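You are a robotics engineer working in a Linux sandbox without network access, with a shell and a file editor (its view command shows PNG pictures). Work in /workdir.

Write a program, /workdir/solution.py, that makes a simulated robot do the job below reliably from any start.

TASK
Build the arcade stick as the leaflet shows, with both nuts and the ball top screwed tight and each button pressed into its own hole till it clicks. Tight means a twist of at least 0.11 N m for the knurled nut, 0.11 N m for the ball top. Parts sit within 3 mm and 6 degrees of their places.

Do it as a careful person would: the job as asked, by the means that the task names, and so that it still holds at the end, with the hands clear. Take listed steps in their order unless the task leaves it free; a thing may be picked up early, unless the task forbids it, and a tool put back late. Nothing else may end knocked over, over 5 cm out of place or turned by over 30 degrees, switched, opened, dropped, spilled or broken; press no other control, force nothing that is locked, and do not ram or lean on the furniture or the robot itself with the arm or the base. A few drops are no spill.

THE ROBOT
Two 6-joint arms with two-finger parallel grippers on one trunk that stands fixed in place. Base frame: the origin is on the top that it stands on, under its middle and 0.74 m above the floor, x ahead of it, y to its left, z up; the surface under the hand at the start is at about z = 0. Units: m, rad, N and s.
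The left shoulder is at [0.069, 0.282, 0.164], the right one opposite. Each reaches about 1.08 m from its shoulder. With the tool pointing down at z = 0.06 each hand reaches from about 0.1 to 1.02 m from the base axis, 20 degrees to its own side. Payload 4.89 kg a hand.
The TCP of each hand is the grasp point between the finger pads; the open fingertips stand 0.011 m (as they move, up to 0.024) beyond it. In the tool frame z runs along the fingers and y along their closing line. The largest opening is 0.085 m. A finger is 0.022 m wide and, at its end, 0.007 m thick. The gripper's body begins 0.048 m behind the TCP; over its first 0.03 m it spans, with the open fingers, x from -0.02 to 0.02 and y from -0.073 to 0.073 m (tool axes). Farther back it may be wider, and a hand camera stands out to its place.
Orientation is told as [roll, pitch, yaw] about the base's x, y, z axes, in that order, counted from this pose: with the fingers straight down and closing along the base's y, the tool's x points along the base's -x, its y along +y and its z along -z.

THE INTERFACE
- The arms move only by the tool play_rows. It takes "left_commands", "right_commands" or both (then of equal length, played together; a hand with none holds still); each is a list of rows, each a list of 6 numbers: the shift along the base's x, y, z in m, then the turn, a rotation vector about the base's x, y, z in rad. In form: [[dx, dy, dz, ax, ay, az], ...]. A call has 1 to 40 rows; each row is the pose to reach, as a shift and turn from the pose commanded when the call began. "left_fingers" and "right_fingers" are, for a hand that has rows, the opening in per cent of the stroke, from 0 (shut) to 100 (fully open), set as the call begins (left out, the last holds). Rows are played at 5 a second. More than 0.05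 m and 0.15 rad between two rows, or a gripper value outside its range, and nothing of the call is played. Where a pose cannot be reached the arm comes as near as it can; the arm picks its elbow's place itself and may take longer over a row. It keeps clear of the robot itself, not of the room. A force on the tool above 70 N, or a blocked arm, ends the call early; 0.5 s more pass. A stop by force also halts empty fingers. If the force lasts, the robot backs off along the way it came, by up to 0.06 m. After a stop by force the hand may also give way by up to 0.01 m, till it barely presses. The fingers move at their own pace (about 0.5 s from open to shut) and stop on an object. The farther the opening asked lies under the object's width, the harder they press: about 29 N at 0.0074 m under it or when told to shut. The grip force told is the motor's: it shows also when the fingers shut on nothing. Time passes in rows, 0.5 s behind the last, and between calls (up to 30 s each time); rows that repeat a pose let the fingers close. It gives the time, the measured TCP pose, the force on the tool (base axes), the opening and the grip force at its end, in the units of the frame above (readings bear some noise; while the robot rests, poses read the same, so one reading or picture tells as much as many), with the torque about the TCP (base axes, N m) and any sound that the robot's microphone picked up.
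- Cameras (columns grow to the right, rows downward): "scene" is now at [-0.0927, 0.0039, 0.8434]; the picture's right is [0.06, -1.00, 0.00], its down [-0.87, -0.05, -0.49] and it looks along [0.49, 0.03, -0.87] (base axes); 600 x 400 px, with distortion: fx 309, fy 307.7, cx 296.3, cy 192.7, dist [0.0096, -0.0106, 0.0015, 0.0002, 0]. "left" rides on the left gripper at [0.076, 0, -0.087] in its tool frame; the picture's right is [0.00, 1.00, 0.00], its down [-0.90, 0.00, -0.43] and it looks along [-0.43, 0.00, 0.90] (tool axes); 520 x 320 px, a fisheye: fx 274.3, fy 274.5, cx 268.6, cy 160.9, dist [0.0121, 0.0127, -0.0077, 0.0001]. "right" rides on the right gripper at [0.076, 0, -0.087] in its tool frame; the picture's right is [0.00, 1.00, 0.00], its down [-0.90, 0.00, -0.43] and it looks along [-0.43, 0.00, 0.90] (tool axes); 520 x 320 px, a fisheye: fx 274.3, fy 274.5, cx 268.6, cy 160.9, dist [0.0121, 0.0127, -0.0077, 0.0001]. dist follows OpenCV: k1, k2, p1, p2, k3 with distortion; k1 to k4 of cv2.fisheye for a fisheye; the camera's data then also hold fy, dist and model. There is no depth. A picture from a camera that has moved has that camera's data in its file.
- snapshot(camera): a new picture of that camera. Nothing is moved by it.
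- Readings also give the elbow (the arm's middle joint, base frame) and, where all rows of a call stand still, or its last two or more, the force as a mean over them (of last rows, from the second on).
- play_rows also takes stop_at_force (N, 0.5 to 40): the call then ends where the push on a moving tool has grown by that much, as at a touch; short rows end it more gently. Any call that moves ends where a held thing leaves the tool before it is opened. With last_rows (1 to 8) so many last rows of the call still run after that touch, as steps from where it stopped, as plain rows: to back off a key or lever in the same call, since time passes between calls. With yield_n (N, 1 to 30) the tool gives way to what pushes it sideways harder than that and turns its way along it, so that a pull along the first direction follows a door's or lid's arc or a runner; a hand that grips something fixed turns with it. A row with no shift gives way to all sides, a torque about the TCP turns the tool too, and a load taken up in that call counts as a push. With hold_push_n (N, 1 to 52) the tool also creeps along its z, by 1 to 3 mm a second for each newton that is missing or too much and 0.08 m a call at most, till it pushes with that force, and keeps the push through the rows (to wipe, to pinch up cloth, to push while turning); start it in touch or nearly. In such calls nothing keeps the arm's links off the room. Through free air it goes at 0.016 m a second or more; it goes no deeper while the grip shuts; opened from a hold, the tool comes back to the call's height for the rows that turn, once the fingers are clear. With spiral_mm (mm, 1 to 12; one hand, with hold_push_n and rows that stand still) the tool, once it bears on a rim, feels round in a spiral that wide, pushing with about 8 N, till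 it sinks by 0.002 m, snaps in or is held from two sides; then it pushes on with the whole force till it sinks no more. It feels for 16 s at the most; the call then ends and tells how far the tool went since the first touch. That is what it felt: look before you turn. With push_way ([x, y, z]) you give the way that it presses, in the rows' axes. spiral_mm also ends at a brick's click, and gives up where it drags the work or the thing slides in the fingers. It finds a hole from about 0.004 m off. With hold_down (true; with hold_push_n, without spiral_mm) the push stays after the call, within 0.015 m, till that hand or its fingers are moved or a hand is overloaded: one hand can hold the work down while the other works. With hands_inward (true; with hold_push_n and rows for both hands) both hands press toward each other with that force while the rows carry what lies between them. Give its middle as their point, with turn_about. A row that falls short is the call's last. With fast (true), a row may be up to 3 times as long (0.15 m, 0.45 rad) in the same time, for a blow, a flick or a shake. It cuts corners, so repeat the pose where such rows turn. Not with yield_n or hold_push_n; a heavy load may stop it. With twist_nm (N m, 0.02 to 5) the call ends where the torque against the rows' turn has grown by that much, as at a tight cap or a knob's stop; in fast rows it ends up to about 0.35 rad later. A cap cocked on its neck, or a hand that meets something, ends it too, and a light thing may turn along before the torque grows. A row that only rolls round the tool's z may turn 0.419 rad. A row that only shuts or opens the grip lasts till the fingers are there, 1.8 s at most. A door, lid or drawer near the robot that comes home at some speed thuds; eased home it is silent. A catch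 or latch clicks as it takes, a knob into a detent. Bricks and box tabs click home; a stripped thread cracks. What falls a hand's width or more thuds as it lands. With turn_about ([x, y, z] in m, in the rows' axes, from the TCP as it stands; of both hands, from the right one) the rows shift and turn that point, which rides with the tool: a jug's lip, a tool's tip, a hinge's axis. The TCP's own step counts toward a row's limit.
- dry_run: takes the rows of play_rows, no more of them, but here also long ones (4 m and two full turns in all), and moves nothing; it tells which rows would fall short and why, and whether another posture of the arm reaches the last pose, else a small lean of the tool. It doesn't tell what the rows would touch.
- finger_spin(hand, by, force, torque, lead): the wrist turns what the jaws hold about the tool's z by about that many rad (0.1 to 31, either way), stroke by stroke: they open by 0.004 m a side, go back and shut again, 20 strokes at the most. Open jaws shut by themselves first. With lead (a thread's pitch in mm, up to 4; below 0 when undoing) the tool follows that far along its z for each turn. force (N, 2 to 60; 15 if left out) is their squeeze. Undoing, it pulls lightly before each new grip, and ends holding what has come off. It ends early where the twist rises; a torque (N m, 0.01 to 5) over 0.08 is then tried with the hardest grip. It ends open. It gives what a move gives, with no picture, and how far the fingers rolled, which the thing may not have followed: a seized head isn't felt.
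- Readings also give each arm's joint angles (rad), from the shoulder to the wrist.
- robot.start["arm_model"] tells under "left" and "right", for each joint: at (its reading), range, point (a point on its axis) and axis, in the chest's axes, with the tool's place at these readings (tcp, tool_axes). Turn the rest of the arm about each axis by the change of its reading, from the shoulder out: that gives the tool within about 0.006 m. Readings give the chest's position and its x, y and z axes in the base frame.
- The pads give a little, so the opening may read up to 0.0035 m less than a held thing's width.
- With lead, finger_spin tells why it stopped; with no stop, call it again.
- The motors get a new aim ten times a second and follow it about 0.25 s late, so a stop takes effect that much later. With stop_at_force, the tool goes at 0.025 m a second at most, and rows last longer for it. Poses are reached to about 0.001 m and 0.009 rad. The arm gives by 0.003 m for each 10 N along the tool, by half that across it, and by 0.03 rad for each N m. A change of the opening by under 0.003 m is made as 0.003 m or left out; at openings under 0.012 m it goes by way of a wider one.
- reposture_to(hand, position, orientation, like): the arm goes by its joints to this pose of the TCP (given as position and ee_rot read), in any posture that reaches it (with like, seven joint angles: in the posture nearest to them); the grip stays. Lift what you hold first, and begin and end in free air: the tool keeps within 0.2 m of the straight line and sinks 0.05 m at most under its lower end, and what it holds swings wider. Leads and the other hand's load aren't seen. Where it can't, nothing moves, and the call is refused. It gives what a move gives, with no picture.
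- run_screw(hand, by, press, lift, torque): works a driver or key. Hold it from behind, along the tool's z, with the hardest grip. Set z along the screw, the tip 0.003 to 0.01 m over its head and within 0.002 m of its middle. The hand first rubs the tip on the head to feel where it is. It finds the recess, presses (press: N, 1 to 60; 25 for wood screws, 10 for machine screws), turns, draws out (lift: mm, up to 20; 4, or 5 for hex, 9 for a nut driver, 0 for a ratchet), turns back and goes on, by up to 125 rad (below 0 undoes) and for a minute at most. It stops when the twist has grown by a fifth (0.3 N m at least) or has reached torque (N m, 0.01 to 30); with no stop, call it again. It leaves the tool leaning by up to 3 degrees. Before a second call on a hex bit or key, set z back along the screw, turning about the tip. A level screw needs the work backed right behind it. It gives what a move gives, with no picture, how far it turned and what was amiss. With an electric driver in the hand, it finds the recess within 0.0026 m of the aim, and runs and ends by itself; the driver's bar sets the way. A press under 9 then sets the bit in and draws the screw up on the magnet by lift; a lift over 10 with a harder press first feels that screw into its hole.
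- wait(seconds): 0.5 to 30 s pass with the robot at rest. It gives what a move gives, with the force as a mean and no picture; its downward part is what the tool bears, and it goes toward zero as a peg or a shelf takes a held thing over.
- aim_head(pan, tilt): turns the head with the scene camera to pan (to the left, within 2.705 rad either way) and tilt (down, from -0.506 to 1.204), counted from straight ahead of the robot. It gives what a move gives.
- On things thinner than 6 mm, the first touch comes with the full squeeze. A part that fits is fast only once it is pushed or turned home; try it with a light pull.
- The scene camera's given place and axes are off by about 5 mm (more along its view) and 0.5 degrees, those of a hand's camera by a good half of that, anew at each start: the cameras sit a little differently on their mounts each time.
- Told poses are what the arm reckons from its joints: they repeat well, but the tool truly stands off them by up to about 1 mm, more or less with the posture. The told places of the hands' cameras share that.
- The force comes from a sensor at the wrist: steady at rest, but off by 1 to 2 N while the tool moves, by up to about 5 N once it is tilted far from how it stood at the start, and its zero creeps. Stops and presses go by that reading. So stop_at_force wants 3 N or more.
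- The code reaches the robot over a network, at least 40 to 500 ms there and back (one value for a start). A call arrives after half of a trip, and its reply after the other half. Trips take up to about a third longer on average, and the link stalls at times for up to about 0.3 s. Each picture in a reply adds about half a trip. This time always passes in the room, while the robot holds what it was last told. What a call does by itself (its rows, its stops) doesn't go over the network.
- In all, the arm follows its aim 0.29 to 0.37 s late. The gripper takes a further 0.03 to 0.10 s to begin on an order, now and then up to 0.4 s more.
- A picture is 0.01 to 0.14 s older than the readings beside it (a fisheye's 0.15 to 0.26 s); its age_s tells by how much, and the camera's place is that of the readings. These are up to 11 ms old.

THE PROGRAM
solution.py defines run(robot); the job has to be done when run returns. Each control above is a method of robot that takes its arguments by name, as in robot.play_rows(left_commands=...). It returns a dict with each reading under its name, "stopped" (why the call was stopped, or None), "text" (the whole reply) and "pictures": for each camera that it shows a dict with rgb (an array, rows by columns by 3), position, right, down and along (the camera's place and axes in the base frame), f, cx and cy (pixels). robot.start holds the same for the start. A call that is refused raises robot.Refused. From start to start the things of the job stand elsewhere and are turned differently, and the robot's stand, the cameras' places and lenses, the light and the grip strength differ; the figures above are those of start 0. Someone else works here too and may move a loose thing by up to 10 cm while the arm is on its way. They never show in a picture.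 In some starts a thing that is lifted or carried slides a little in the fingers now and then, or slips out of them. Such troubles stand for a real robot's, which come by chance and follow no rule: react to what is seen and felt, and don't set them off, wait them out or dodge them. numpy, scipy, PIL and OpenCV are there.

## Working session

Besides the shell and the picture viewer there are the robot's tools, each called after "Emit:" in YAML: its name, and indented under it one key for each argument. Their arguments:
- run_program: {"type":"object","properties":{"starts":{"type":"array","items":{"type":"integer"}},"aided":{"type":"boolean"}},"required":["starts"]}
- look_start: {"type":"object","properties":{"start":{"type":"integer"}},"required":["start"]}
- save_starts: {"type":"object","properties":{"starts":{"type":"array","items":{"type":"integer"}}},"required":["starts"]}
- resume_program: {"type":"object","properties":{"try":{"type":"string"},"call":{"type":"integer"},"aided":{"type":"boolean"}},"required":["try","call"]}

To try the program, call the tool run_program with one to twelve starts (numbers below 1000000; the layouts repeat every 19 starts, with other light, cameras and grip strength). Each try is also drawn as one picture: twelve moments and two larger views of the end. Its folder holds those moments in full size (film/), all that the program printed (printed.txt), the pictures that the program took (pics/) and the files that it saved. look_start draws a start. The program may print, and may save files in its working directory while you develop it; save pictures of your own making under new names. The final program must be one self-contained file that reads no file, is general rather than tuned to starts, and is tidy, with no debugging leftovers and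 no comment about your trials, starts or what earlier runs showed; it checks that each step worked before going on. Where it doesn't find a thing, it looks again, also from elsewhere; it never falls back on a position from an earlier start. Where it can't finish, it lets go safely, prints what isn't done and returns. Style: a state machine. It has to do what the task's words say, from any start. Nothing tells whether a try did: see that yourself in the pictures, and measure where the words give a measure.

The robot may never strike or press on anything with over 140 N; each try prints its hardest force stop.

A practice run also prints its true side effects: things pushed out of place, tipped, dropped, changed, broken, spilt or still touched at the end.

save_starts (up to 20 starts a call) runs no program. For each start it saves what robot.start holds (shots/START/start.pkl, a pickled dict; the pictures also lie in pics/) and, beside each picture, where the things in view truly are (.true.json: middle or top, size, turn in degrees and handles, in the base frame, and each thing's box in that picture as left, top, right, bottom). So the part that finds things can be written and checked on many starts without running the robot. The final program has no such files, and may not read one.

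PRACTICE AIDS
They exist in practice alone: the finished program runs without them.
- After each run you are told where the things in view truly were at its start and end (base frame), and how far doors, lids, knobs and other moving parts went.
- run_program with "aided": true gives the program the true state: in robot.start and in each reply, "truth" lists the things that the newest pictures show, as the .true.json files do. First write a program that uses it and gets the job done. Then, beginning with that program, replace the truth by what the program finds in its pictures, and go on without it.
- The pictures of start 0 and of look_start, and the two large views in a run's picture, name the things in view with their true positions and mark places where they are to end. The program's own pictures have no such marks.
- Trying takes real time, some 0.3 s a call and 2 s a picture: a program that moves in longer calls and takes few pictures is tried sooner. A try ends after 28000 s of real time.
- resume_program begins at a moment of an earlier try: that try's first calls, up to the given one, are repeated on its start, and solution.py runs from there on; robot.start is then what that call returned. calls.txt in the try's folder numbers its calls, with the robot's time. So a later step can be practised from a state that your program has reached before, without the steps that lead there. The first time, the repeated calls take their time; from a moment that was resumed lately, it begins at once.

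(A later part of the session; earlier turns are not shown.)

```bash
cd /workdir && cat dev/s5_plan.py dev/s9_dev.py dev/x1.py
```

```text
# ---------------------------------------------------------------- planning

Pose = namedtuple("Pose", "cost position attitude opening")

# How far the hand may lean over the bench with its camera on the upper side, and on the lower one.
LEAN_UP, LEAN_DOWN = math.radians(62), math.radians(40)
APPROACH = 0.06


def is_square(held):
    """Whether a part lies along the hand's axis, in the middle of the pads."""
    return held.axes[2, 2] > 0.997 and abs(held.middle[0]) < 2 * MM


def is_endwise(held):
    """Whether a toppled part is held by its two ends."""
    return held.kind is not BALL and abs(held.axes[1, 2]) > 0.7


def crowding(reliefs, points):
    """A cost for the nearness of these points to the relief, given as widened more and more."""
    depths = [(height_at(relief, points) - points[..., 2]).max() for relief in reliefs]
    return 8.0 * (depths[0] > 0) + 300 * max(depths[0], 0) + 1.0 * (depths[1] > 0) + 0.3 * (depths[2] > 0)


def swept(position, attitude, opening):
    """The hand's points on its way to the pose along its own axis."""
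    backs = np.array([0.0, 0.008, 0.02, 0.04, APPROACH])[:, None, None] * UP
    return position + (hand_points(opening) + backs) @ attitude.T


def rightings(held):
    """Leans of the hand that stand the held part more or less upright. Each has a cost for what tilt is left
    and for how far the part would fall, and the TCP's height over the floor at the touch."""
    twist = turn_vector(upright_axes(held.axes[:, 2]).T)
    full, hand = np.linalg.norm(twist), hand_points(held.kind.width)
    limit = LEAN_DOWN + (LEAN_UP - LEAN_DOWN) * max(0.0, unit(twist)[1])
    leans = {min(full, limit + more) for more in (0.03, -0.15, -0.4)} if not is_endwise(held) else set()
    for lean in sorted(leans | {0.0}):
        attitude = turn(unit(twist) * lean)
        part, lowest = (blocks_of(held)[0] @ attitude[2]).min(), (hand @ attitude[2]).min()
        cost = 6.0 * (full - lean) + 400 * max(0.0, part - lowest - 2 * MM)
        yield cost, attitude, -min(part + 3 * MM, lowest - 0.7 * MM)


class Planner:
    """Chooses grasps, places to set a part down, and ways between them."""

    def __init__(self, room, arms):
        self.room, self.arms = room, arms

    def reliefs(self, without=None):
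        relief = self.room.relief(without)
        return [widened(relief, margin * MM) for margin in (2, 4, 8)]

    def home(self, arm):
        """Where the hand waits: beside the case, with the arm well clear of the room."""
        places = [at_height(self.room.tray.middle + [ahead, 0.29 * arm.side, 0.0], 0.24) for ahead in (0.05, 0.09, 0.01)]
        return min(places, key=lambda place: sum(self.room.overreach(arm.links(place + shift, np.eye(3)))
                                                 for shift in circle(0.015, 0.0, 4)))

    def intrusion(self, arm, position, attitude):
        """How far the arm in this pose comes too near the room, the other arm or where it once met something."""
        other = self.arms[arm is self.arms[0]]
        mine, theirs = arm.spheres(position, attitude), other.spheres(other.aim, other.aim_attitude)
        gaps = np.linalg.norm(mine[0][:, None] - theirs[0], axis=-1) - mine[1][:, None] - theirs[1]
        wrist = position + HAND_LENGTH * attitude[:, 2]
        return max(self.room.overreach(arm.links(position, attitude)), 0.015 - gaps.min(),
                   *(0.025 - np.linalg.norm(wrist - bump) for bump in arm.bumps))

    def allows(self, arm, position, attitude, approach=0.0):
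        return all(abs(arm.roll(place, attitude)) < ROLL_LIMIT and self.intrusion(arm, place, attitude) == 0
                   for place in [position, position + approach * attitude[:, 2]][:1 + bool(approach)])

    def route(self, arm, position, attitude, opening=None, onward=None):
        """The lowest clear way to the pose from which the hand can go `onward`, or None."""
        relief, points = widened(self.room.relief(), 0.008), arm.points(opening)
        start, refusals = (arm.aim, arm.aim_attitude), 0
        allowed = self.intrusion(arm, *start) + 0.005

        def is_clear(pose):
            hand = pose[0] + points @ pose[1].T
            return (height_at(relief, hand) < hand[:, 2] - 0.008).all()

        for hub, height in itertools.product((False, True), (0.0, 0.10, 0.125, 0.15, 0.18, 0.24)):
            stops = [(at_height(arm.aim, max(height, arm.aim[2])), arm.aim_attitude)]
            stops += [(at_height(self.home(arm), max(height, 0.15)), np.eye(3))] * hub
            stops += [(at_height(position, max(height, position[2])), attitude), (position, attitude)]
            legs = [arm.line(*stop, start=last) for last, stop in zip([start] + stops, stops)]
            poses = [pose for leg in legs for pose in leg + leg[-1:] * (len(leg) > 1)]
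            if (refusals > hub or not all(is_clear(pose) for leg in legs[1:] for pose in leg)
                    or any(self.intrusion(arm, *pose) > allowed for pose in poses)):
                continue
            if arm.can(poses, [] if onward is None else arm.line(onward, attitude, start=stops[-1])):
                return poses
            refusals = hub + 1
        return None

    def best(self, arm, poses):
        """The cheapest pose that the arm can come up to along the hand's axis, with the way to its approach."""
        poses, failed = list(poses), 0
        relief = widened(self.room.relief(), 0.008)
        costs = np.array([pose.cost for pose in poses])
        wrists = np.array([pose.position + HAND_LENGTH * pose.attitude[:, 2] for pose in poses])
        while failed < 16 and np.isfinite(costs).any():
            index = costs.argmin()
            pose, costs[index] = poses[index], np.inf
            if not self.allows(arm, pose.position, pose.attitude, APPROACH):
                continue
            for approach in (APPROACH, 0.09, 0.12):
                before = pose.position + approach * pose.attitude[:, 2]
                hand = before + arm.points(pose.opening) @ pose.attitude.T
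                if (height_at(relief, hand) < hand[:, 2] - 0.008).all():
                    way = self.route(arm, before, pose.attitude, pose.opening, pose.position)
                    if way:
                        return pose, way
                    break
            costs += 0.8 * (np.linalg.norm(wrists - wrists[index], axis=1) < 0.03)
            failed += 1
        arm.bumps.clear()
        raise Trouble(f"no way for the {arm.hand} arm")

    def effort(self, arm, position, attitude):
        roll = arm.roll(position, attitude)
        return 0.08 * abs(roll) + 0.05 * abs(roll - arm.roll(arm.aim, arm.aim_attitude))

    def grasps(self, arm, seen, shun=None):
        """Ways to take the part: straight down if it stands, else leaning toward its top so as to right it;
        a toppled one that is hemmed in can be fetched by its ends."""
        kind, axis = seen.kind, seen.axes[:, 2]
        reliefs, lean = self.reliefs(seen), angle_between(axis, UP)
        floor = max(seen.middle[2] - kind.rest(axis), PANEL_Z * self.room.over_case(seen.middle))
        floor -= 0.004 * (kind is WASHER and 0.012 < floor < PANEL_Z - MM)
        toward = math.atan2(axis[1], axis[0])
        if kind is LEVER:
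            yaws = math.atan2(*seen.axes[1::-1, 0]) + np.array([0.5, -0.5]) * math.pi
        elif 0.3 < lean < 2.9 and kind is not BALL:
            yaws = toward + np.arange(0, 4, 1 if 1.2 < lean < 1.9 else 2) * math.pi / 2
        else:
            yaws = toward + np.radians(np.arange(0, 360, 10))
        reach = kind.reach if lean < 0.3 else min(kind.reach, 0.5 * kind.radius)
        tilts = [0] if kind is WASHER else [0, 17, 30, 40, 50, 60, -17, -30, -40]
        for yaw, tilt in itertools.product(yaws, np.radians(tilts)):
            attitude = leaning(yaw, tilt)
            ahead, back = attitude[:, 0], attitude[:, 2]
            endwise = is_endwise(seen._replace(axes=attitude.T @ seen.axes))
            target, width = (seen.middle, 2 * kind.foot + 3 * MM) if endwise else (seen.middle + kind.level * axis, kind.width)
            if not self.allows(arm, target + 0.02 * back, attitude):
                continue
            effort = self.effort(arm, target, attitude) + 0.5 * abs(tilt)
            effort += 0.0 if shun is None else 4.0 * abs(attitude[:, 1] @ shun)
            lowest = floor + (0.4 if kind is WASHER else 1.5) * MM + 0.011 * abs(ahead[2])
            for slide in np.array([0, 4, -4, 7, -7] if kind is not BALL else [0]) * MM:
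                depth = min(reach, (target[2] + slide * ahead[2] - lowest) / back[2])
                position = target + slide * ahead + (tip_depth(width) - depth) * back
                held = seen._replace(middle=(seen.middle - position) @ attitude, axes=attitude.T @ seen.axes)
                cost = effort + 120 * abs(slide) + 1500 * max(0.0, min(reach, 3 * MM) - depth)
                cost += 2.0 * (tilt != 0 or not is_square(held)) + min(way[0] for way in rightings(held))
                shut = position + hand_points(width) @ attitude.T
                for gap, dearer in ((0.010, 0.0), (0.005, 0.4)) if depth > 0 else ():
                    points = np.vstack([shut, *swept(position, attitude, width + gap)])
                    yield Pose(cost + dearer + crowding(reliefs, points), position, attitude, width + gap)

    def free_spots(self, arm, count=8):
        """Points on the tray's floor, open to the hand from straight above, and how far each is from everything."""
        level = np.abs(self.room.relief() - TRAY.floor) < MM
        room = cv2.distanceTransform(level.astype(np.uint8), cv2.DIST_L2, 5) * CELL
        room *= arm.side * (CELLS[..., 1] - self.room.tray.middle[1]) > -0.03
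        spots = []
        while len(spots) < count and room.any():
            cell = np.unravel_index(room.argmax(), room.shape)
            if all(self.allows(arm, CELLS[cell] + shift, np.eye(3)) for shift in (0.03 * UP, *circle(0.008, 0.12, 4))):
                spots.append((CELLS[cell] + TRAY.floor * UP, float(room[cell])))
                room *= np.linalg.norm(CELLS - CELLS[cell], axis=-1) > 0.03
            room *= np.linalg.norm(CELLS - CELLS[cell], axis=-1) > 0.01
        return spots

    def set_downs(self, arm, used):
        """Ways to set the held part on a free spot, as nearly upright as may be; spots often `used` count less."""
        held, reliefs = arm.held, self.reliefs()
        opening = max(held.kind.width, arm.width - 0.002) + 0.008
        for (spot, room), (cost, lean, height) in itertools.product(self.free_spots(arm), rightings(held)):
            cost += 60 * max(0.0, held.kind.radius + 0.03 - room) + 10 * (room < held.kind.radius + 0.004)
            cost += 0.7 * max(0, sum(apart(spot, old) < 0.02 for old in used) - 1)
            for yaw in np.radians(np.arange(0, 360, 15)):
                attitude = yawed(yaw) @ lean
                position = at_height(spot - attitude @ held.middle, spot[2] + height)
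                load = position + (blocks_of(held)[0] @ attitude.T + 0.006 * UP)
                points = np.vstack([*swept(position, attitude, opening), load])
                yield Pose(cost + self.effort(arm, position, attitude) + crowding(reliefs, points),
                           position, attitude, opening)


# ---- dev logging
import pickle, time, traceback
np.set_printoptions(precision=1, suppress=True, linewidth=200)
OPT = dict(nospin=False, stop=None, first=0, drop={}, rdrop=(), seed=0)
#OPT
LAST = ['']
_print = print
def print(*a, **k):
    if 'file' in k: return _print(*a, **k)
    LAST[0] = ' '.join(map(str, a)); LAST.append(1)
    if len(LAST) < 7 or not ':' in LAST[0] or LAST[0].startswith('Not'): _print(LAST[0][:90])
class Dev(Job):
    def __init__(self, robot):
        self.log, self.state, self.dropped = [], '', set()
        self.out = open('log.txt', 'w')
        super().__init__(robot)
        self.rng = np.random.default_rng([OPT['seed'], int(abs(robot.start['left_position'][0] * 1e4)), int(robot.start['pictures']['scene']['rgb'].sum())])
    def say(self, *a): print(*a, file=self.out, flush=True)
    def truth(self, seen):
        T = [t for t in self.reply.get('truth') or [] if seen.kind.name.split()[0] in t['name'].split() and ('button' in t['name']) == ('button' in seen.kind.name)]
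        if not T: return None, None
        t = min(T, key=lambda t: np.linalg.norm(seen.middle - t['centre']))
        return np.array(t['centre']) - UP * (0.0043 if seen.kind is LEVER else 0.0012 if seen.kind is BALL and t['tilt'] < 10 else 0.001 if 'button' in t['name'] else 0), t
    def show(self, seen, base=None):
        m, t = self.truth(base or seen)
        return '%s %s ax %s s%.2f' % (seen.kind.name, seen.middle / MM, np.round(seen.axes[:, 2] * 100).astype(int), seen.score) + ('' if t is None else ' err %s tilt %s' % (((base or seen).middle - m) / MM, t['tilt']))
    def call(self, name, **kw):
        super().call(name, **kw)
        extra = [x for x in self.reply['text'].split('\n') if x and not x.startswith(('left', 'right', 'chest', 'head', 'time', 'stops so', 'truth'))]
        if name == 'finger_spin': extra = ['%s rolled %s' % ([e[:60] for e in extra if 'stopped' in e or 'heard' in e], self.reply['fingers rolled'])]
        text = '; '.join(extra)
        for a, b in (("the force on the tool changed by as much as was asked; the commanded pose now lies on the row's line, as far along as the tool got", "touch"), ('; the commanded pose is now the measured one', ''), ('stopped in ', ''), (' tool went since the first touch', ''), ('it sank and bears again, or is held from two sides', 'sank/held')): text = text.replace(a, b)
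        if extra and name != 'snapshot':
            h = self.arm.hand
            self.say('   ', text[:200], 'z %.1f w %.1f F' % (self.reply[h + '_position'][2] / MM, self.reply[h + '_width'] / MM), np.array(self.reply[h + '_contact_force']))
        if name == 'snapshot' and kw['camera'] != 'scene':
            cam = kw['camera']; a = self.arms[cam == 'right']
            self.log.append(dict(tag=self.state, kind=self.steps[0].kind.name if self.steps else '', hand=cam, pic=self.pictures[cam], pos=a.position, att=a.attitude, w=a.width, mount=a.mount, truth=self.reply.get('truth'), left=len(self.steps),
                held=[(b.hand, b.position, b.attitude, b.held.middle, b.held.axes) for b in self.arms if b.held], case=self.room and self.room.case, tray=self.room and self.room.tray[1:3], t=self.reply['time']))
    def examine(self, lead):
        seen = super().examine(lead)
        if seen is None: self.say('%d p%d refuted' % (N[0], len(self.log)), self.show(lead))
        return seen
    def advance(self, state):
        self.state = n = state.__name__; pr = self.progress; tr = pr.troubles; t0 = time.process_time()
        if n == 'find' and OPT['first'] and len(self.steps) == len(STEPS): self.steps = [STEPS[i] for i in OPT['first']]
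        if n == 'screw' and OPT['nospin']:
            pr.fast, pr.turned, state = True, 37, self.release
        if n == OPT['stop']: return None
        key = (n, STEPS.index(self.step) if False else [i for i, s in enumerate(STEPS) if s is self.step][0]) if self.steps else None
        if key in OPT['drop'] and key not in self.dropped:
            self.dropped.add(key); a = self.arm; off = OPT['drop'][key]
            def drop():
                if off is not None: self.go(a, a.aim + np.array(off) * MM, a.aim_attitude, rises=5)
                held = a.held; a.set_fingers(held.kind.width + 0.006); a.move(a.aim + 0.03 * UP); a.set_fingers(0.0); raise Trouble('TEST DROP at %s' % (a.position / MM))
            state = drop
        if key and key[0] == 'carry' and key[1] in OPT['rdrop'] and key not in self.dropped:
            self.dropped.add(key); a = self.arm
            def rdrop():
                att = self.working_attitude(); way = None
                for rise in range(7):
                    way = way or self.planner.route(a, self.over_spot(self.step.entry + 20 + 15 * rise) - att @ a.held.middle, att)
                k = int(self.rng.integers(0, max(1, int(len(way) * 0.8)))); w = a.held.kind.width + 0.012
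                if k: a.play(way[:k])
                a.play(way[k:k + 4], w); a.sync(); a.move(a.aim + 0.03 * UP); a.set_fingers(0.0); raise Trouble('TEST DROP at %s' % (way[k][0] / MM))
            state = rdrop
        nxt = super().advance(state); a = self.arm; info = ''
        try:
            if pr.troubles > tr: info = 'TROUBLE ' + LAST[0].split(':', 1)[-1][:110]
            elif n == 'calibrate': info = 'mount %s case %s' % (a.mount * 1000, self.room.case * 1000)
            elif n == 'survey': info = 'tray %s ' % (self.room.tray.middle / MM) + ' '.join('%s%.2f' % (s.kind.name[:3], s.score) for s in self.room.loose)
            elif n == 'find' and nxt in (self.pick, self.judge): info = self.show(pr.target)
            elif n == 'pick': info = 'w %.1f tilt %.0f held %s' % (a.width / MM, math.degrees(angle_between(a.attitude[:, 2], UP)), a.held.middle / MM)
            elif n == 'carry': now = a.load_seen(); info = 'w %.1f dx %.1f ' % (a.width / MM, (now.middle - a.held.middle)[0] / MM) + self.show(now, a.to_base(a.held)) + ' SLID' * (nxt == self.set_down)
            elif n == 'inspect': info = '%s ' % pr.hole_seen + self.show(a.held, a.to_base(a.held))
            elif n == 'judge' and nxt != self.next_step: info = nxt.__name__
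            elif n == 'insert': info = 'z %.1f' % (a.position[2] / MM)
            elif n == 'set_down': info = 'at %s tilt %.0f' % (pr.last_place / MM, math.degrees(angle_between(a.attitude[:, 2], UP)))
            elif n == 'verify': info = nxt.__name__ + ('' if self.step.hole or not pr.target else ' ' + self.show(pr.target) + ' off %s turned %.0f' % ((pr.target.middle - self.over_spot(self.step.seat)) / MM, pr.turned))
        except Exception: info = traceback.format_exc()[-200:]
        if info or n in ('press', 'finish'): self.say('%d t%.0f p%d c%.0f %s' % (N[0], self.reply['time'], len(self.log), time.process_time() - t0, n), info)
        return nxt
N = [0]
class Counted:
    def __init__(self, robot): self._r = robot
    def __getattr__(self, k):
        v = getattr(self._r, k)
        if k in ('start', 'Refused'): return v
        def f(**kw):
            N[0] += 1; return v(**kw)
        return f
def run(robot):
    job = Dev(Counted(robot))
    try: job.run()
    finally: pickle.dump(job.log, open('data.pkl', 'wb'))

class X(Dev):
    """experiments"""
    def truthof(self, word):
        self.call('snapshot', camera=self.arm.hand)
        return [(t['centre'], t['yaw'], t['tilt']) for t in self.reply['truth'] if word in t['name']]
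    def carry(self):
        if MODE == 'washer' and self.step.kind is WASHER: return self.flat
        return super().carry()
    def flat(self):
        arm = self.arm; self.set_down(); self.room.loose = [s for s in self.room.loose if s.kind is not WASHER]
        for tilt, push, rel in SIGN:
            self.try_go(arm, at_height(self.progress.last_place, 0.1), np.eye(3), 0.044)
            c, yaw, _ = self.truthof('washer')[0]
            v = arm.view(); seen = fit(WASHER, [v], at_height(c, 0.0062), np.eye(3), freedom((3, 3, 0)))
            att = leaning(wrap(math.radians(yaw + rel), math.pi / 4), math.radians(tilt))
            def tcp(w, h): return at_height(seen.middle, 0.0052 + h) - att @ [0.0105 * (tilt > 0), 0, -tip_depth(w)]
            try:
                self.go(arm, tcp(0.043, 0.03), att, 0.043); arm.settle(tcp(0.043, 0.008), att)
                arm.touch(tcp(0.043, -0.005), 3, 1.3 * MM); h0 = arm.position[2] - tcp(0.043, 0)[2]; out = []
                arm.move(tcp(0.043, 0.008))
            except Trouble as e: self.say('ERR', e); continue
            for close in np.array([37.5, 36.5, 35.5, 34.5, 33]) * MM + (2 * MM if rel else 0):
                try:
                    arm.move(tcp(close, h0), opening=0.043, step=0.003, rest=2)
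                    if push: arm.play([(arm.aim, arm.aim_attitude)] * 5, hold_push_n=push, push_way=[0, 0, -1]); arm.sync(); arm.play([(arm.aim, arm.aim_attitude)] * 3, close, hold_push_n=push, push_way=[0, 0, -1]); arm.sync()
                    else: arm.play([(arm.aim, arm.aim_attitude)] * 2, close)
                    w, z, G, st = arm.width, arm.position[2] - tcp(close, h0)[2], arm.read('grip_force'), self.reply['stopped']
                    if st: arm.sync()
                    arm.move(arm.aim + 0.008 * UP, step=0.002)
                except Trouble as e: st = 'T'; self.say('ERR', e)
                c, yaw, tl = self.truthof('washer')[0]
                out.append('%.1f:%.1f/%.1f/%.1f%s%s' % (close / MM, w / MM, z / MM, G, '!' * bool(st), ' UP%d,%d' % (c[2] / MM, tl) * (c[2] > 0.008)))
                if c[2] > 0.008: arm.move(tcp(close, h0 + 0.001), step=0.002, rest=2)
            self.say('TRIAL', (tilt, push, rel), 'h0 %.1f' % (h0 / MM), ' '.join(out))
            arm.set_fingers(0.05); arm.move(arm.aim + 0.05 * UP)
        return None
    def verify(self):
        step, arm = self.step, self.arm
        if MODE == 'tight' and step.lead:
            word = 'nut' if step.kind is NUT else 'ball'
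            super().verify()
            pos = at_height(self.over_spot(0), self.over_spot(step.seat)[2] + step.kind.level - step.kind.reach + tip_depth(step.kind.width) + 0.001)
            self.go(arm, pos + 0.04 * UP, self.working_attitude(), step.kind.width + 0.012, rises=4); arm.touch(pos, 6, 4 * MM)
            for tq in (0.2, 0.25, 0.3, 0.36, 0.45):
                self.call('finger_spin', hand=arm.hand, by=6, lead=step.lead, torque=tq); arm.sync()
                self.say('SPIN', tq, self.reply['fingers rolled'], self.truthof(word)[:2], self.truthof('case'))
            arm.move(arm.aim + 0.04 * UP)
            return self.next_step
        return super().verify()
def run(robot):
    global MODE, SIGN
    MODE, SIGN, OPT['first'] = TABLE[round(robot.start['left_position'][0], 3)]
    job = X(Counted(robot))
    try: job.run()
    finally: pickle.dump(job.log, open('data.pkl', 'wb'))
```

```bash
cd /workdir && sed -n 1,300p dev/s6_job.py
```

```text
# ---------------------------------------------------------------- the job

# Heights are those of the part's foot over the panel, in mm: where it meets the top of what it goes on or
# in, how low it must get in the fingers and how low it may, and where it ends. `push` is the force (N) at
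# which lowering ends, `lead` the pitch (mm) of its thread. A step without a spot goes on the lever's shaft.
Step = namedtuple("Step", "kind hole spot entry inside lowest seat push lead")
STEPS = ([Step(LEVER, None, WELL, 0, -27.5, -33, -29.5, 4, 0)]
         + [Step(NUT, None, WELL + [0, reach], 9, 8.3, 5, 2.5, 4, 0.7) for reach in (-STUD_REACH, STUD_REACH)]
         + [Step(COVER, None, None, 44, 27, 0, 2.5, 7, 0), Step(WASHER, None, None, 44, 27, 3, 2.5, 5, 0),
            Step(BALL, None, None, 44, 42.6, 38, 35, 4, 1.0)]
         + [Step(BUTTONS[name], name, hole(name), 0, -3, -6.5, -20, 8, 0)
            for name in ("red", "yellow", "green", "start", "orange", "blue", "white")])
# The twist (N m) asked for, the least that will do where the pads slip, and how far (rad) a thread turns.
TIGHT, LEAST_TIGHT, THREAD_TURN = 0.18, 0.14, (31.0, 46.0)
BUTTON_TOP, MOST_PUSH = 0.008, 55.0
MOST_TROUBLES, MOST_REGRIPS, MOST_TIME = 14, 10, 9000.0

# Views of the case (yaw, height, tilt), and of the bench from the tray's middle (x, y to the side, yaw, tilt).
CASE_VIEWS = ((0.0, 0.14, 0.4), (1.0, 0.13, 0.0), (-0.6, 0.11, 0.0), (-2.2, 0.13, 0.0),
              (0.4, 0.17, 0.25), (-1.4, 0.16, 0.0), (2.0, 0.16, 0.0), (0.0, 0.16, 0.0))
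BENCH_VIEWS = ((0.12, 0.14, 0, 0.2), (0.12, 0.34, 0, 0.1), (-0.02, 0.36, 0, 0.35), (-0.06, 0.33, 0, 0.8),
               (-0.06, 0.14, 0, 0.35))
OTHER_VIEWS = ((-0.05, 0.0, 0, 0.6), (0.12, 0.0, 0, 0.2), (0.20, 0.33, 0, -0.2), (0.12, 0.36, -1.57, 0.5),
               (-0.05, 0.36, -1.2, 0.6), (-0.13, 0.20, -0.9, 0.8), (0.0, 0.22, -1.57, 0.3), (-0.10, 0.42, -0.5, 0.9),
               (0.08, 0.08, 2.4, 0.0), (0.02, 0.15, 1.57, 0.3))
# Where one hand shows the ball to the other, from the tray's middle.
MEETING = np.array([0.02, 0.0, 0.26])


class Progress:
    """What has been tried and reached in the present step."""

    def __init__(self):
        self.troubles = 0
        self.target = self.last_place = self.lookouts = self.shun = None
        self.refuted, self.set_downs, self.ball_axis = [], [], UP
        self.plumb = self.hole_seen = self.placed = self.fast = False
        self.turned = 0.0

    def is_screwed_home(self):
        """Whether the part got tight after as many turns as its thread has."""
        return self.fast and THREAD_TURN[0] < self.turned < THREAD_TURN[1]


class Job:
    """The state machine. Each state does one thing, checks it, and returns the next state."""

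    def __init__(self, robot):
        self.robot, self.reply, self.pictures = robot, dict(robot.start), dict(robot.start["pictures"])
        self.arms = [Arm(self, hand) for hand in HANDS]
        self.arm, self.room, self.planner = self.arms[0], None, None
        self.steps, self.shaft, self.progress = list(STEPS), WELL, Progress()

    def call(self, name, **arguments):
        try:
            reply = getattr(self.robot, name)(**arguments)
        except self.robot.Refused as refusal:
            raise Trouble(f"{name} was refused: {refusal}") from None
        self.reply = {**self.reply, "stopped": None, **reply}
        self.pictures.update(reply.get("pictures") or {})

    def run(self):
        state = self.orient
        while state:
            state = self.advance(state)

    def advance(self, state):
        try:
            return state()
        except (Trouble, ValueError) as trouble:
            print(f"{state.__name__}: {trouble}")
            self.progress.troubles += 1
            hopeless = self.progress.troubles >= MOST_TROUBLES or self.reply["time"] > MOST_TIME
            return self.finish if hopeless else self.recover

    # -- helpers

    @property
    def step(self):
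        return self.steps[0]

    @property
    def wanted(self):
        return [step.kind for step in self.steps]

    @property
    def spot(self):
        return self.shaft if self.step.spot is None else self.step.spot

    def over_spot(self, height):
        """The middle of the step's part when its foot is this many mm over the panel."""
        return self.room.on_case([*self.spot, height * MM + self.step.kind.foot])

    def other(self, arm):
        return self.arms[arm is self.arms[0]]

    def nearer(self, point):
        return self.arms[bool(point[1] < self.room.tray.middle[1])]

    def try_go(self, arm, position, attitude, opening=None):
        way = self.planner.allows(arm, position, attitude) and self.planner.route(arm, position, attitude, opening)
        if way:
            arm.follow(way, opening)
        return bool(way)

    def go(self, arm, position, attitude, opening=None, rises=1):
        """Goes to the pose or, with `rises`, to the first clear one of so many over it."""
        if not any(self.try_go(arm, position + 0.015 * rise * UP, attitude, opening) for rise in range(rises)):
            raise Trouble(f"no way for the {arm.hand} arm")

    def park(self, arm):
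        if arm.miss((self.planner.home(arm), np.eye(3))) > 10:
            self.go(arm, self.planner.home(arm), np.eye(3))

    def use(self, arm):
        self.park(self.other(arm))
        self.arm = arm

    def scan(self):
        view = self.arm.look()
        self.room.notice(view, self.wanted)
        return view

    def scan_from(self, x, y, yaw, tilt):
        arm = self.arm
        position = at_height(self.room.tray.middle + [x, y * arm.side, 0.0], 0.2)
        return self.scan() if self.try_go(arm, position, leaning(yaw * arm.side, tilt), STROKE) else None

    def locate_case(self, view):
        """Measures the case anew, for it slides when worked on; tells whether the view shows enough of it."""
        room = self.room
        outline = panel_outline(room.filled, not room.fitted)
        pose, edges = fit_panel(view, room.case, outline)
        if len(edges[0]) < 45:
            score, pose = search_panel(view, room.filled, not room.fitted, room.case, (0.26, 0.26))
            pose, edges = fit_panel(view, pose, outline)
            if score < 0.6 or len(edges[0]) < 60:
                return False
        room.case = pose
        return True

    def case_views(self):
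        """Views of the whole panel, one after the other, with the case measured in each."""
        arm, shown = self.arm, False
        for height, attitude in itertools.product((0.15, 0.19), self.attitudes_across()):
            position = at_height(self.room.case, height) + 0.03 * attitude[:, 0]
            if self.try_go(arm, position, attitude, None if arm.held else STROKE):
                view = arm.look()
                if self.locate_case(view):
                    shown = True
                    yield view
        if not shown:
            raise Trouble("the case is not in sight")

    def attitudes_across(self):
        """The hand's two attitudes in which the fingers close along the case's length, the easier one first."""
        position = at_height(self.room.case, 0.1)
        return sorted((yawed(self.room.case[3] + side * math.pi / 2) for side in (1, -1)),
                      key=lambda attitude: self.planner.effort(self.arm, position, attitude))

    def working_attitude(self):
        """The hand's attitude over the step's place; for a button, one that clears what is on the case."""
        arm, step, position = self.arm, self.step, at_height(self.over_spot(0), 0.088)
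        reliefs = self.planner.reliefs()

        def cost(attitude):
            near = crowding(reliefs, swept(position, attitude, step.kind.width + 0.01)) if step.hole else 0.0
            return near + self.planner.effort(arm, position, attitude) + 20 * (not self.planner.allows(arm, position, attitude))

        return min([yawed(k * math.pi / 12) for k in range(24)] if step.hole else self.attitudes_across(), key=cost)

    def let_go(self, opening):
        self.arm.held = None
        self.arm.set_fingers(opening)

    # -- states: getting to know the bench

    def orient(self):
        """Finds the tray and the case with the head's camera."""
        view = View(self.pictures["scene"])
        tray = search_tray(view)
        score, case = search_panel(view, (), True, tray.middle, (0.3, 0.45))
        if tray.score < 0.45 or score < 0.7:
            turn_aside = self.progress.troubles % 3 - 1
            for arm in self.arms:
                arm.move([0.48, (0.28 + 0.03 * turn_aside) * arm.side, 0.34], np.eye(3))
            self.call("aim_head", pan=0.15 * turn_aside, tilt=1.05)
            self.call("snapshot", camera="scene")
            raise Trouble("the tray and the case are not both in sight")
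        self.room = Room(tray, case, [arm.shoulder for arm in self.arms])
        self.planner = Planner(self.room, self.arms)
        return self.calibrate

    def calibrate(self):
        """Measures how a hand's camera is mounted, on the case's holes and on the fingers."""
        arm = next(arm for arm in self.arms[::-1] if arm.mount is None)
        self.use(arm)
        pictures, edges, biases, pose = [], [], [], self.room.case
        for yaw, height, tilt in CASE_VIEWS:
            position = at_height(pose, height) + (0.01 + 0.05 * tilt) * heading(yaw * arm.side)
            if len(pictures) < 4 and self.try_go(arm, position, leaning(yaw * arm.side, tilt), STROKE):
                view = arm.look()
                biases.append(view.eye - arm.attitude @ CAMERA_AT - arm.position)
                rough = search_panel(view, (), True, pose, (0.17, 0.17) if pictures else (0.26, 0.26))[1]
                rough, seen = fit_panel(view, rough, panel_outline((), True), free_height=True)
                if len(seen[0]) > 60:
                    pose, pictures, edges, attitude = rough, pictures + [view.picture], edges + [seen], arm.attitude
        if len(pictures) < 3:
            raise Trouble("the case is not in sight")
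        pose, mount, miss = fit_mount(pictures, edges, pose)
        if miss > 0.4:
            raise Trouble(f"the {arm.hand} camera's views of the case disagree")
        tray = self.room.tray
        self.room.set_tray(tray._replace(middle=tray.middle + at_height(pose - self.room.case, 0.0).clip(-0.015, 0.015)))
        self.room.case, arm.mount = pose, centred_mount(pictures, mount, attitude)
        arm.bias = at_height(np.mean(biases, axis=0), 0.0).clip(-2 * MM, 2 * MM)
        arm.sync()
        return self.survey

    def survey(self):
        """Looks over the arm's half of the bench."""
        views = [view for view in (self.scan_from(*place) for place in BENCH_VIEWS) if view]
        tray = self.room.tray
        if views:
            self.room.set_tray(fit(TRAY, views, tray.middle, tray.axes, freedom((8, 8, 0), (0, 0, 1)), (9, 6, 4, 2)))
        return self.calibrate if self.other(self.arm).mount is None else self.find

    # -- states: getting a part in hand

    def find(self):
        """Follows the best lead to the step's part, and measures the part from near by."""
        kind, progress = self.step.kind, self.progress
        leads = [lead for lead in self.room.leads(kind) if all(apart(lead.middle, old) > 0.01 for old in progress.refuted)]
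        if not leads or leads[0].score < (0.35 if progress.lookouts == [] else 0.45):
            return self.search
        lead = leads[0]
        progress.refuted.append(lead.middle)
        if progress.last_place is None:
            progress.last_place = lead.middle
        seen = self.examine(lead)
        self.room.forget(lead.middle, kind)
        if seen is None:
            return self.find
        self.room.forget(seen.middle)
        self.room.loose.append(seen)
        progress.target, progress.last_place, progress.lookouts, progress.refuted = seen, seen.middle, None, []
        in_place = np.linalg.norm(seen.middle - self.over_spot(self.step.seat)) < 3 * MM and seen.axes[2, 2] > 0.9
        return self.judge if in_place else self.pick

    def examine(self, lead):
        """The part as three near views show it, or None if the lead was false."""
        kind, views = lead.kind, []
        standing = lead if kind is LEVER else lead._replace(axes=np.eye(3))
        for arm in (self.nearer(lead.middle), self.other(self.nearer(lead.middle))):
            self.use(arm)
            try:
                grasp, way = self.planner.best(arm, self.planner.grasps(arm, standing, self.progress.shun))
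                break
            except Trouble:
                continue
        else:
            return None
        for offset in ((0.025, 0.05, 0.01), (0.025, -0.05, 0.01), (0.05, 0, 0.02), (0, 0, 0.05)):
            if len(views) < 2 and self.try_go(arm, way[-1][0] + grasp.attitude @ offset, grasp.attitude, grasp.opening):
                views.append(self.scan())
        self.go(arm, way[-1][0], grasp.attitude, grasp.opening, rises=3)
        views.append(self.scan())
        near = [seen for seen in self.room.leads(kind) if apart(seen.middle, lead.middle) < 0.025]
        seen = self.room.identify(near[0] if near else lead, views, self.wanted)
        if seen and kind is BALL:
            way_in, clear = max((ball_hole(view, seen.middle) for view in views), key=lambda found: found[1])
            seen = seen._replace(axes=upright_axes(-way_in if clear > 0.3 else self.progress.ball_axis))
        return seen

    def search(self):
        """Looks from one more place: first about where the part was last, then all over the bench."""
        progress = self.progress
        if progress.lookouts is None:
            last = self.room.tray.middle if progress.last_place is None else progress.last_place
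            arm, (x, y, _) = self.nearer(last), last - self.room.tray.middle
            progress.lookouts = [(arm, x + ahead, abs(y) + aside, 0.0, tilt) for ahead, aside, tilt in
                                 ((0.04, 0, 0.1), (-0.03, 0.06, 0.35), (0.10, -0.06, 0.0))]
            progress.lookouts += [(each, *place) for each in (arm, self.other(arm)) for place in BENCH_VIEWS + OTHER_VIEWS]
        if not progress.lookouts:
            progress.lookouts, progress.refuted, self.room.mislaid = None, [], self.step.kind
            progress.troubles += 3
            raise Trouble(f"the {self.step.kind.name} is nowhere to be seen")
        arm, *place = progress.lookouts.pop(0)
        self.use(arm)
        self.scan_from(*place)
        return self.find

    def pick(self):
        """Takes the part, and checks that it is between the pads and comes up freely."""
        arm, progress, seen = self.arm, self.progress, self.progress.target
        grasp, way = self.planner.best(arm, self.planner.grasps(arm, seen, progress.shun))
        arm.follow(way, grasp.opening)
        arm.reach_in(grasp.position)
```

```bash
cd /workdir && sed -n 300,580p dev/s6_job.py
```

```text
        arm.reach_in(grasp.position)
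        arm.set_fingers(0.0)
        if abs(arm.width - seen.kind.width) > 2.2 * MM and (seen.axes[2, 2] > 0.9 or arm.width < 0.6 * seen.kind.width):
            raise Trouble(f"the fingers closed to {arm.width / MM:.1f} mm on the {seen.kind.name}")
        held = arm.to_hand(seen)
        arm.held = held._replace(middle=held.middle * [1, 0, 1])
        progress.plumb = grasp.attitude[2, 2] > 0.999 and abs(arm.width - seen.kind.width) < 2.2 * MM
        self.room.forget(seen.middle)
        if arm.touch(arm.aim + 0.008 * UP, 9, 4 * MM):
            self.let_go(grasp.opening)
            progress.refuted.append(seen.middle)
            raise Trouble(f"what was taken for the {seen.kind.name} is stuck")
        arm.move(arm.aim + 0.042 * UP, step=0.02)
        if seen.kind is BALL:
            return self.inspect
        return self.carry if seen.kind is WASHER or progress.plumb and is_square(arm.held) else self.set_down

    def inspect(self):
        """Shows the ball's underside to the other hand's camera, to see where its hole is."""
        arm, viewer, progress = self.arm, self.other(self.arm), self.progress
        side, meeting, found = arm.side * math.pi / 2, self.room.tray.middle + MEETING, []
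        for attitude in (leaning(side, 1.1), leaning(-side, -0.35)):
            self.go(arm, meeting - attitude @ arm.held.middle, attitude)
            if not found:
                facing = leaning(side, -1.0)
                self.go(viewer, meeting + [0, -0.19 * arm.side, 0.01] - facing @ CAMERA_AT, facing, STROKE)
            for view in (viewer.look(), arm.look(past_load=False)):
                ball = fit(BALL, [view], arm.to_base(arm.held).middle, np.eye(3), freedom((4, 4, 4)), (12, 7, 4, 2, 2))
                way_in, clear = ball_hole(view, ball.middle)
                found.append((clear * (ball.score > 0.35), len(found), -way_in @ arm.attitude))
            if max(found)[0] > 0.3:
                break
        viewer.move(viewer.aim + [0, -0.06 * arm.side, 0.03])
        self.park(viewer)
        clear, _, axis = max(found)
        progress.hole_seen = clear > 0.3
        arm.held = arm.held._replace(axes=upright_axes(axis if progress.hole_seen else UP))
        return self.carry if progress.hole_seen and progress.plumb and is_square(arm.held) else self.set_down

    def set_down(self):
        """Stands the part on a free spot, to take it again squarely; the washer is too thin for that."""
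        arm, progress, kind = self.arm, self.progress, self.arm.held.kind
        for _ in range(3):
            pose, way = self.planner.best(arm, self.planner.set_downs(arm, progress.set_downs))
            arm.follow(way)
            points = swept(pose.position, pose.attitude, pose.opening)
            expected = crowding(self.planner.reliefs(), points)
            self.scan()
            if crowding(self.planner.reliefs(), points) < expected + 4:
                break
        arm.reach_in(pose.position + 0.02 * pose.attitude[:, 2])
        arm.touch(pose.position, 3)
        left = arm.to_base(arm.held)
        self.let_go(pose.opening)
        arm.move(pose.position + APPROACH * pose.attitude[:, 2], step=0.02)
        if kind is BALL:
            progress.ball_axis = left.axes[:, 2] if left.axes[2, 2] < 0.9 else UP
            progress.shun = None if progress.hole_seen else pose.attitude[:, 1]
        self.room.loose.append(left._replace(score=0.9))
        progress.last_place = left.middle
        progress.set_downs.append(left.middle)
        if len(progress.set_downs) > MOST_REGRIPS:
            raise Trouble(f"the {kind.name} will not stand")
        return self.find

    # -- states: putting it in its place

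    def carry(self):
        """Brings the part over its place; measures that place, and whether the part has slid in the fingers."""
        arm, step, before = self.arm, self.step, self.over_spot(0)
        attitude = self.working_attitude()
        position = self.over_spot(step.entry + 20) - attitude @ arm.held.middle
        self.go(arm, position + attitude[:, 0] * (0.03 if step.hole else 0.0), attitude, rises=7)
        if not self.locate_case(arm.look()):
            next(self.case_views())
            self.go(arm, position, attitude, rises=7)
            arm.look()
        if apart(before, self.over_spot(0)) > 5 * MM:
            return self.carry
        seen = arm.load_seen()
        if seen.score > 0.35 and apart(seen.middle, arm.held.middle) > 2.5 * MM:
            print(f"carry: the {step.kind.name} has slid in the fingers")
            if step.kind is not WASHER:
                return self.set_down
            arm.held = seen
        return self.insert

    def insert(self):
        """Lowers the part onto or into its place, and checks by the depth that it went in."""
        arm, step, held = self.arm, self.step, self.arm.held
        attitude = arm.aim_attitude
        if step.kind is LEVER:
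            attitude = yawed(wrap(self.room.case[3] - math.atan2(*(attitude @ held.axes)[1::-1, 0]), math.pi)) @ attitude
        level = self.over_spot(0) - attitude @ held.middle
        lowest, inside = level[2] + step.lowest * MM, level[2] + step.inside * MM
        arm.move(at_height(level, arm.aim[2]), attitude, rest=0)
        arm.settle(level + (step.entry + 8) * MM * UP, attitude)
        self.progress.placed, self.progress.fast, self.progress.turned = True, False, 0.0
        touched = arm.touch(at_height(level, lowest), step.push)
        if inside < arm.position[2] < level[2] + max(step.entry + 3, 12) * MM:
            arm.feel_around()
            inside += MM
            if not step.lead and lowest + 3 * MM < arm.position[2] < inside:
                arm.touch(at_height(arm.aim, lowest), step.push)
        height = arm.position[2]
        beside = not touched or height < lowest or apart(arm.position, level) > 3.5 * MM
        if height > inside or step.lead and beside:
            arm.move(at_height(arm.aim, level[2] + (step.entry + 20) * MM), step=0.01)
            raise Trouble(f"the {step.kind.name} stopped at {(height - level[2]) / MM:.1f} mm")
        return self.screw if step.lead else self.release

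    def screw(self):
        """Turns the part on till it is tight."""
        arm, step, progress = self.arm, self.step, self.progress
        arm.held, height = None, arm.position[2]
        for _ in range(4):
            twist = TIGHT if progress.turned < THREAD_TURN[1] - 4 else LEAST_TIGHT
            self.call("finger_spin", hand=arm.hand, by=31, lead=step.lead, torque=twist)
            arm.sync()
            rolled, text = float(self.reply["fingers rolled"]), self.reply["text"]
            progress.turned += rolled
            progress.fast = "rose to the torque" in text
            if progress.fast:
                arm.move(arm.aim + 0.04 * UP, step=0.02)
                return self.verify
            if "nothing" in text or progress.turned > 1.5 * THREAD_TURN[1]:
                break
            height -= min(rolled, THREAD_TURN[1] - progress.turned + rolled) * step.lead * MM / (2 * math.pi)
            if arm.position[2] < height - MM:
                arm.move(at_height(arm.aim, height))
        raise Trouble(f"the {step.kind.name} does not get tight")

    def release(self):
        arm = self.arm
        self.let_go(self.step.kind.width + 0.008)
        arm.move(arm.aim + (0.015 if self.step.hole else 0.05) * UP, step=0.02)
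        return self.press if self.step.hole else self.slide_down if self.step.kind is WASHER else self.verify

    def slide_down(self):
        """Strokes down both sides of the cover, in case the washer has caught on it."""
        arm, opening = self.arm, COVER.width + 0.009
        bottom = self.room.on_case([*self.spot, 0.007 + tip_depth(opening)])
        arm.move(bottom + 0.055 * UP, opening=opening, rest=3)
        arm.touch(bottom, 8, 4 * MM)
        arm.move(bottom + 0.055 * UP, step=0.02)
        return self.verify

    def press(self):
        """Presses the button with the shut fingertips, harder and harder, till it clicks."""
        arm, name = self.arm, self.step.kind.name
        top = self.room.on_case([*self.spot, BUTTON_TOP + tip_depth(0.0)])
        arm.move(opening=0.0, rest=3)
        arm.settle(top + 0.012 * UP, arm.aim_attitude)
        free = arm.read("contact_force")
        if not arm.touch(top - 0.003 * UP, 3) or arm.position[2] > top[2] + 0.005:
            self.progress.placed = False
            self.room.mislaid = self.step.kind
            raise Trouble(f"the {name} is not in its hole")
        while True:
            clicked = "snap" in self.reply["text"] or "click" in self.reply["text"]
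            push = arm.read("contact_force") - free
            if clicked or push[2] > MOST_PUSH or self.reply["stopped"] and push[2] > 30 or arm.aim[2] < top[2] - 0.03:
                break
            arm.play([(arm.aim + at_height(push * 0.1 * MM, -2.5 * MM), arm.aim_attitude)])
        proud = arm.position[2] - top[2]
        arm.follow(arm.line(at_height(arm.aim, top[2] + 0.03), arm.aim_attitude, 0.01))
        self.progress.fast = abs(proud) < 2 * MM and (clicked or push[2] > MOST_PUSH and proud < 0.8 * MM)
        if not self.progress.fast:
            raise Trouble(f"the {name} did not click home ({proud / MM:.1f} mm proud)")
        return self.verify

    def verify(self):
        """Looks, if need be from several sides, whether the part is at its place."""
        step, kind, progress = self.step, self.step.kind, self.progress
        for view in self.case_views():
            if step.hole and (kind.colour == "black" or shows_colour(view, kind.colour, self.over_spot(-6))):
                return self.judge
            if not step.hole:
                most = 0.0 if kind is LEVER else (step.entry - step.seat) * MM
                progress.target = self.room.on_spot(view, kind, self.over_spot(step.seat), most)
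                if progress.target or progress.is_screwed_home():
                    return self.judge
        return self.missing

    def judge(self):
        """Decides what is still to be done to a part that is at its place."""
        step, progress = self.step, self.progress
        progress.placed = True
        if step.hole:
            return self.next_step if progress.fast else self.reach_button
        if progress.is_screwed_home():
            return self.next_step
        down = progress.target.middle[2] < self.over_spot(step.seat + (6.0 if step.kind is COVER else 2.5))[2]
        if step.lead:
            return self.next_step if down and progress.fast else self.regrip
        return self.next_step if down else self.pick

    def next_step(self):
        """Books the step as done."""
        step, room = self.step, self.room
        if step.kind is LEVER:
            self.shaft = localised(room.case, self.progress.target.middle)
        room.fitted.append((step.kind, np.array([*self.spot, step.seat * MM + step.kind.foot])))
        room.filled |= {step.hole} - {None}
        room.loose = [seen for seen in room.loose if not room.over_case(seen.middle)]
        self.steps.pop(0)
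        room.mislaid, self.progress = room.mislaid if room.mislaid in self.wanted else None, Progress()
        return self.find if self.steps else self.finish

    # -- states: trouble and the end

    def missing(self):
        """Turns to looking for a part that is not in its place, on the case too."""
        self.progress.placed = self.progress.fast = False
        self.progress.last_place, self.room.mislaid = self.over_spot(0), self.step.kind
        raise Trouble(f"the {self.step.kind.name} is not in its place")

    def reach_button(self):
        """Comes over a button that lies loose in its hole."""
        self.go(self.arm, self.room.on_case([*self.spot, 0.055]), self.working_attitude(), 0.0, rises=5)
        return self.press

    def regrip(self):
        """Comes down around a threaded part that is on but not home; one that jammed is undone first."""
        arm, step, kind, progress = self.arm, self.step, self.step.kind, self.progress
        position = at_height(self.over_spot(0), progress.target.middle[2] + kind.level - kind.reach + tip_depth(kind.width))
        self.go(arm, position + 0.04 * UP, self.working_attitude(), kind.width + 0.012, rises=4)
        arm.reach_in(position)
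        if not progress.fast:
            return self.screw
        self.call("finger_spin", hand=arm.hand, by=-min(31.0, progress.turned + 2 * math.pi), lead=-step.lead, force=30)
        progress.fast, progress.turned = False, 0.0
        raise Trouble(f"the {kind.name} had jammed on its thread")

    def recover(self):
        """Gets the hand clear, and takes the work up again where that makes sense."""
        if self.room is None:
            return self.orient
        arm, progress = self.arm, self.progress
        for each in self.arms:
            each.sync()
        lost = arm.has_lost_hold()
        if lost:
            progress.last_place, progress.lookouts, self.room.mislaid = arm.position, None, arm.held.kind
            progress.placed, arm.held = apart(arm.position, self.over_spot(0)) < 0.04, None
        if not arm.held and arm.read("grip_force") > 5 and arm.width > 2 * MM:
            arm.set_fingers(arm.width + 0.008)
        if arm.aim[2] < 0.13:
            arm.touch(arm.aim + 0.04 * arm.aim_attitude[:, 2], 12, 5 * MM)
        if any(each.mount is None for each in self.arms):
            return self.calibrate
        if arm.held:
            progress.placed = False
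            self.park(self.other(arm))
            return self.carry if arm.held.kind is WASHER else self.set_down
        return self.verify if progress.placed else self.search if lost else self.find

    def put_away(self):
        if self.arm.held:
            self.set_down()

    def finish(self):
        """Puts down what is still held, takes the hands clear, and says what is left to do."""
        actions = [self.recover, self.put_away] * bool(self.steps)
        actions += [functools.partial(self.park, arm) for arm in (self.arm, self.other(self.arm))]
        for action in actions if self.room else ():
            try:
                action()
            except (Trouble, ValueError) as trouble:
                print(f"finish: {trouble}")
        print("Not done: " + ", ".join(kind.name for kind in self.wanted) if self.steps else "The arcade stick is built.")


def run(robot):
    Job(robot).run()
```

```bash
cd /workdir && grep -h "TRIAL\|ERR" runs/019_*/log.txt; cat dev/lg.sh dev/ed.py dev/table.py dev/pv.py
```

```text
TRIAL (15, 0, 0) h0 -0.1 37.5:37.5/0.2/0.1 36.5:36.4/0.3/0.1 35.5:36.4/-0.1/1.6 UP14,0 34.5:36.1/0.3/27.8 UP14,0 33.0:36.4/0.0/19.0 UP14,0
ERR the left arm stopped short (stopped in row 4 (left hand): the held thing left the tool; the commanded pose is now the measured one)
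TRIAL (30, 0, 0) h0 0.6 37.5:37.5/-0.2/0.1 36.5:36.4/-0.2/0.0 35.5:36.4/-0.1/1.4 UP13,0 34.5:36.4/-0.1/15.1! 33.0:33.3/1.4/0.0!
TRIAL (45, 0, 0) h0 0.1 37.5:37.2/0.3/0.0 36.5:36.4/0.2/0.7 UP14,0 35.5:36.4/-0.1/2.7 UP14,0 34.5:36.4/0.1/18.0 UP14,0 33.0:36.4/-0.1/18.8 UP14,0
ERR no way for the left arm
TRIAL (15, 5, 0) h0 -0.1 37.5:37.6/-0.2/0.1 36.5:36.8/-0.2/0.4! 35.5:36.4/-0.0/2.9 UP12,0 34.5:36.4/-0.2/18.0 UP13,0 33.0:36.4/-0.3/18.4 UP13,0
TRIAL (30, 5, 0) h0 -0.2 37.5:38.0/0.1/0.1 36.5:36.4/-0.0/3.2 UP13,0 35.5:36.4/0.1/6.3 UP12,0 34.5:36.4/-0.0/17.0 UP13,0 33.0:36.4/-0.1/18.5 UP12,0
TRIAL (45, 5, 0) h0 0.3 37.5:37.6/-0.2/0.4 36.5:36.8/-0.2/0.4 UP12,0 35.5:36.4/-0.3/0.8 UP12,0 34.5:36.4/-0.3/17.7 UP12,0 33.0:36.4/-0.6/17.9 UP12,0
ERR no way for the left arm
ERR the left arm stopped short (stopped in row 5 (left hand): the held thing left the tool; the commanded pose is now the measured one)
TRIAL (0, 15, 0) h0 -0.2 37.5:38.1/0.3/0.0! 36.5:34.8/1.3/3.1! 35.5:33.7/1.7/0.1! 34.5:34.3/1.3/4.1 33.0:33.7/1.6/0.0!
ERR the left arm stopped short (None)
ERR the left arm stopped short (None)
ERR the left arm stopped short (None)
TRIAL (0, 30, 0) h0 -0.2 37.5:36.1/0.4/2.0! 36.5:36.1/0.7/8.6! 35.5:27.3/2.5/5.9! 34.5:32.8/1.5/6.3! 33.0:33.2/1.8/0.1!
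ERR the left arm stopped short (stopped in row 1 (left hand): the force on the tool passed its limit at 70 N (the readings are from after the stop); the commanded pose is now the measured one)
TRIAL (30, 15, 0) h0 -0.1 37.5:36.3/0.3/5.6! UP14,0 36.5:36.3/0.1/9.5 UP10,1 35.5:36.3/0.1/1.9 UP9,1 34.5:36.3/-0.0/20.3! UP14,0 33.0:36.3/-0.3/20.4!
ERR no way for the left arm
TRIAL (30, 0, 22) h0 9.5 39.5:40.0/-0.1/1.6 38.5:38.4/0.6/0.1 37.5:37.8/0.3/0.7 36.5:36.5/0.6/0.1 35.0:35.5/0.4/0.0
ERR the left arm stopped short (None)
#!/bin/sh
cut -c1-${4:-190} /workdir/runs/$1/log.txt | sed -n "${2:-1},${3:-999}p"
def edit(p, *pairs):
    p='/workdir/dev/'+p; s=open(p).read()
    for a,b in pairs:
        if isinstance(a,tuple):
            i=s.index(a[0]); j=s.index(a[1],i) if a[1] else len(s); s=s[:i]+b+s[j:]
        else:
            assert a in s,(p,a); s=s.replace(a,b)
    open(p,'w').write(s)
import pickle,sys
T=eval(sys.argv[1]); out={round(pickle.load(open(f'/workdir/shots/{k}/start.pkl','rb'))['left_position'][0],3):v for k,v in T.items()}
assert len(out)==len(T); print('TABLE =',out)
import sys,pickle; sys.path.insert(0,'/workdir/dev')
from vis import *
# pv.py out cols run:idx ...
ims=[]; cache={}
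for a in sys.argv[3:]:
    r,i=a.split(':')
    if r not in cache: cache={r:pickle.load(open(f'/workdir/runs/{r}/data.pkl','rb'))}
    im=np.array(cache[r][int(i)-1]['pic']['rgb']).astype(np.uint8).copy(); cv2.putText(im,a,(4,14),0,0.5,(255,255,0),1); ims.append(im)
mont(ims,int(sys.argv[2]),sys.argv[1])
```

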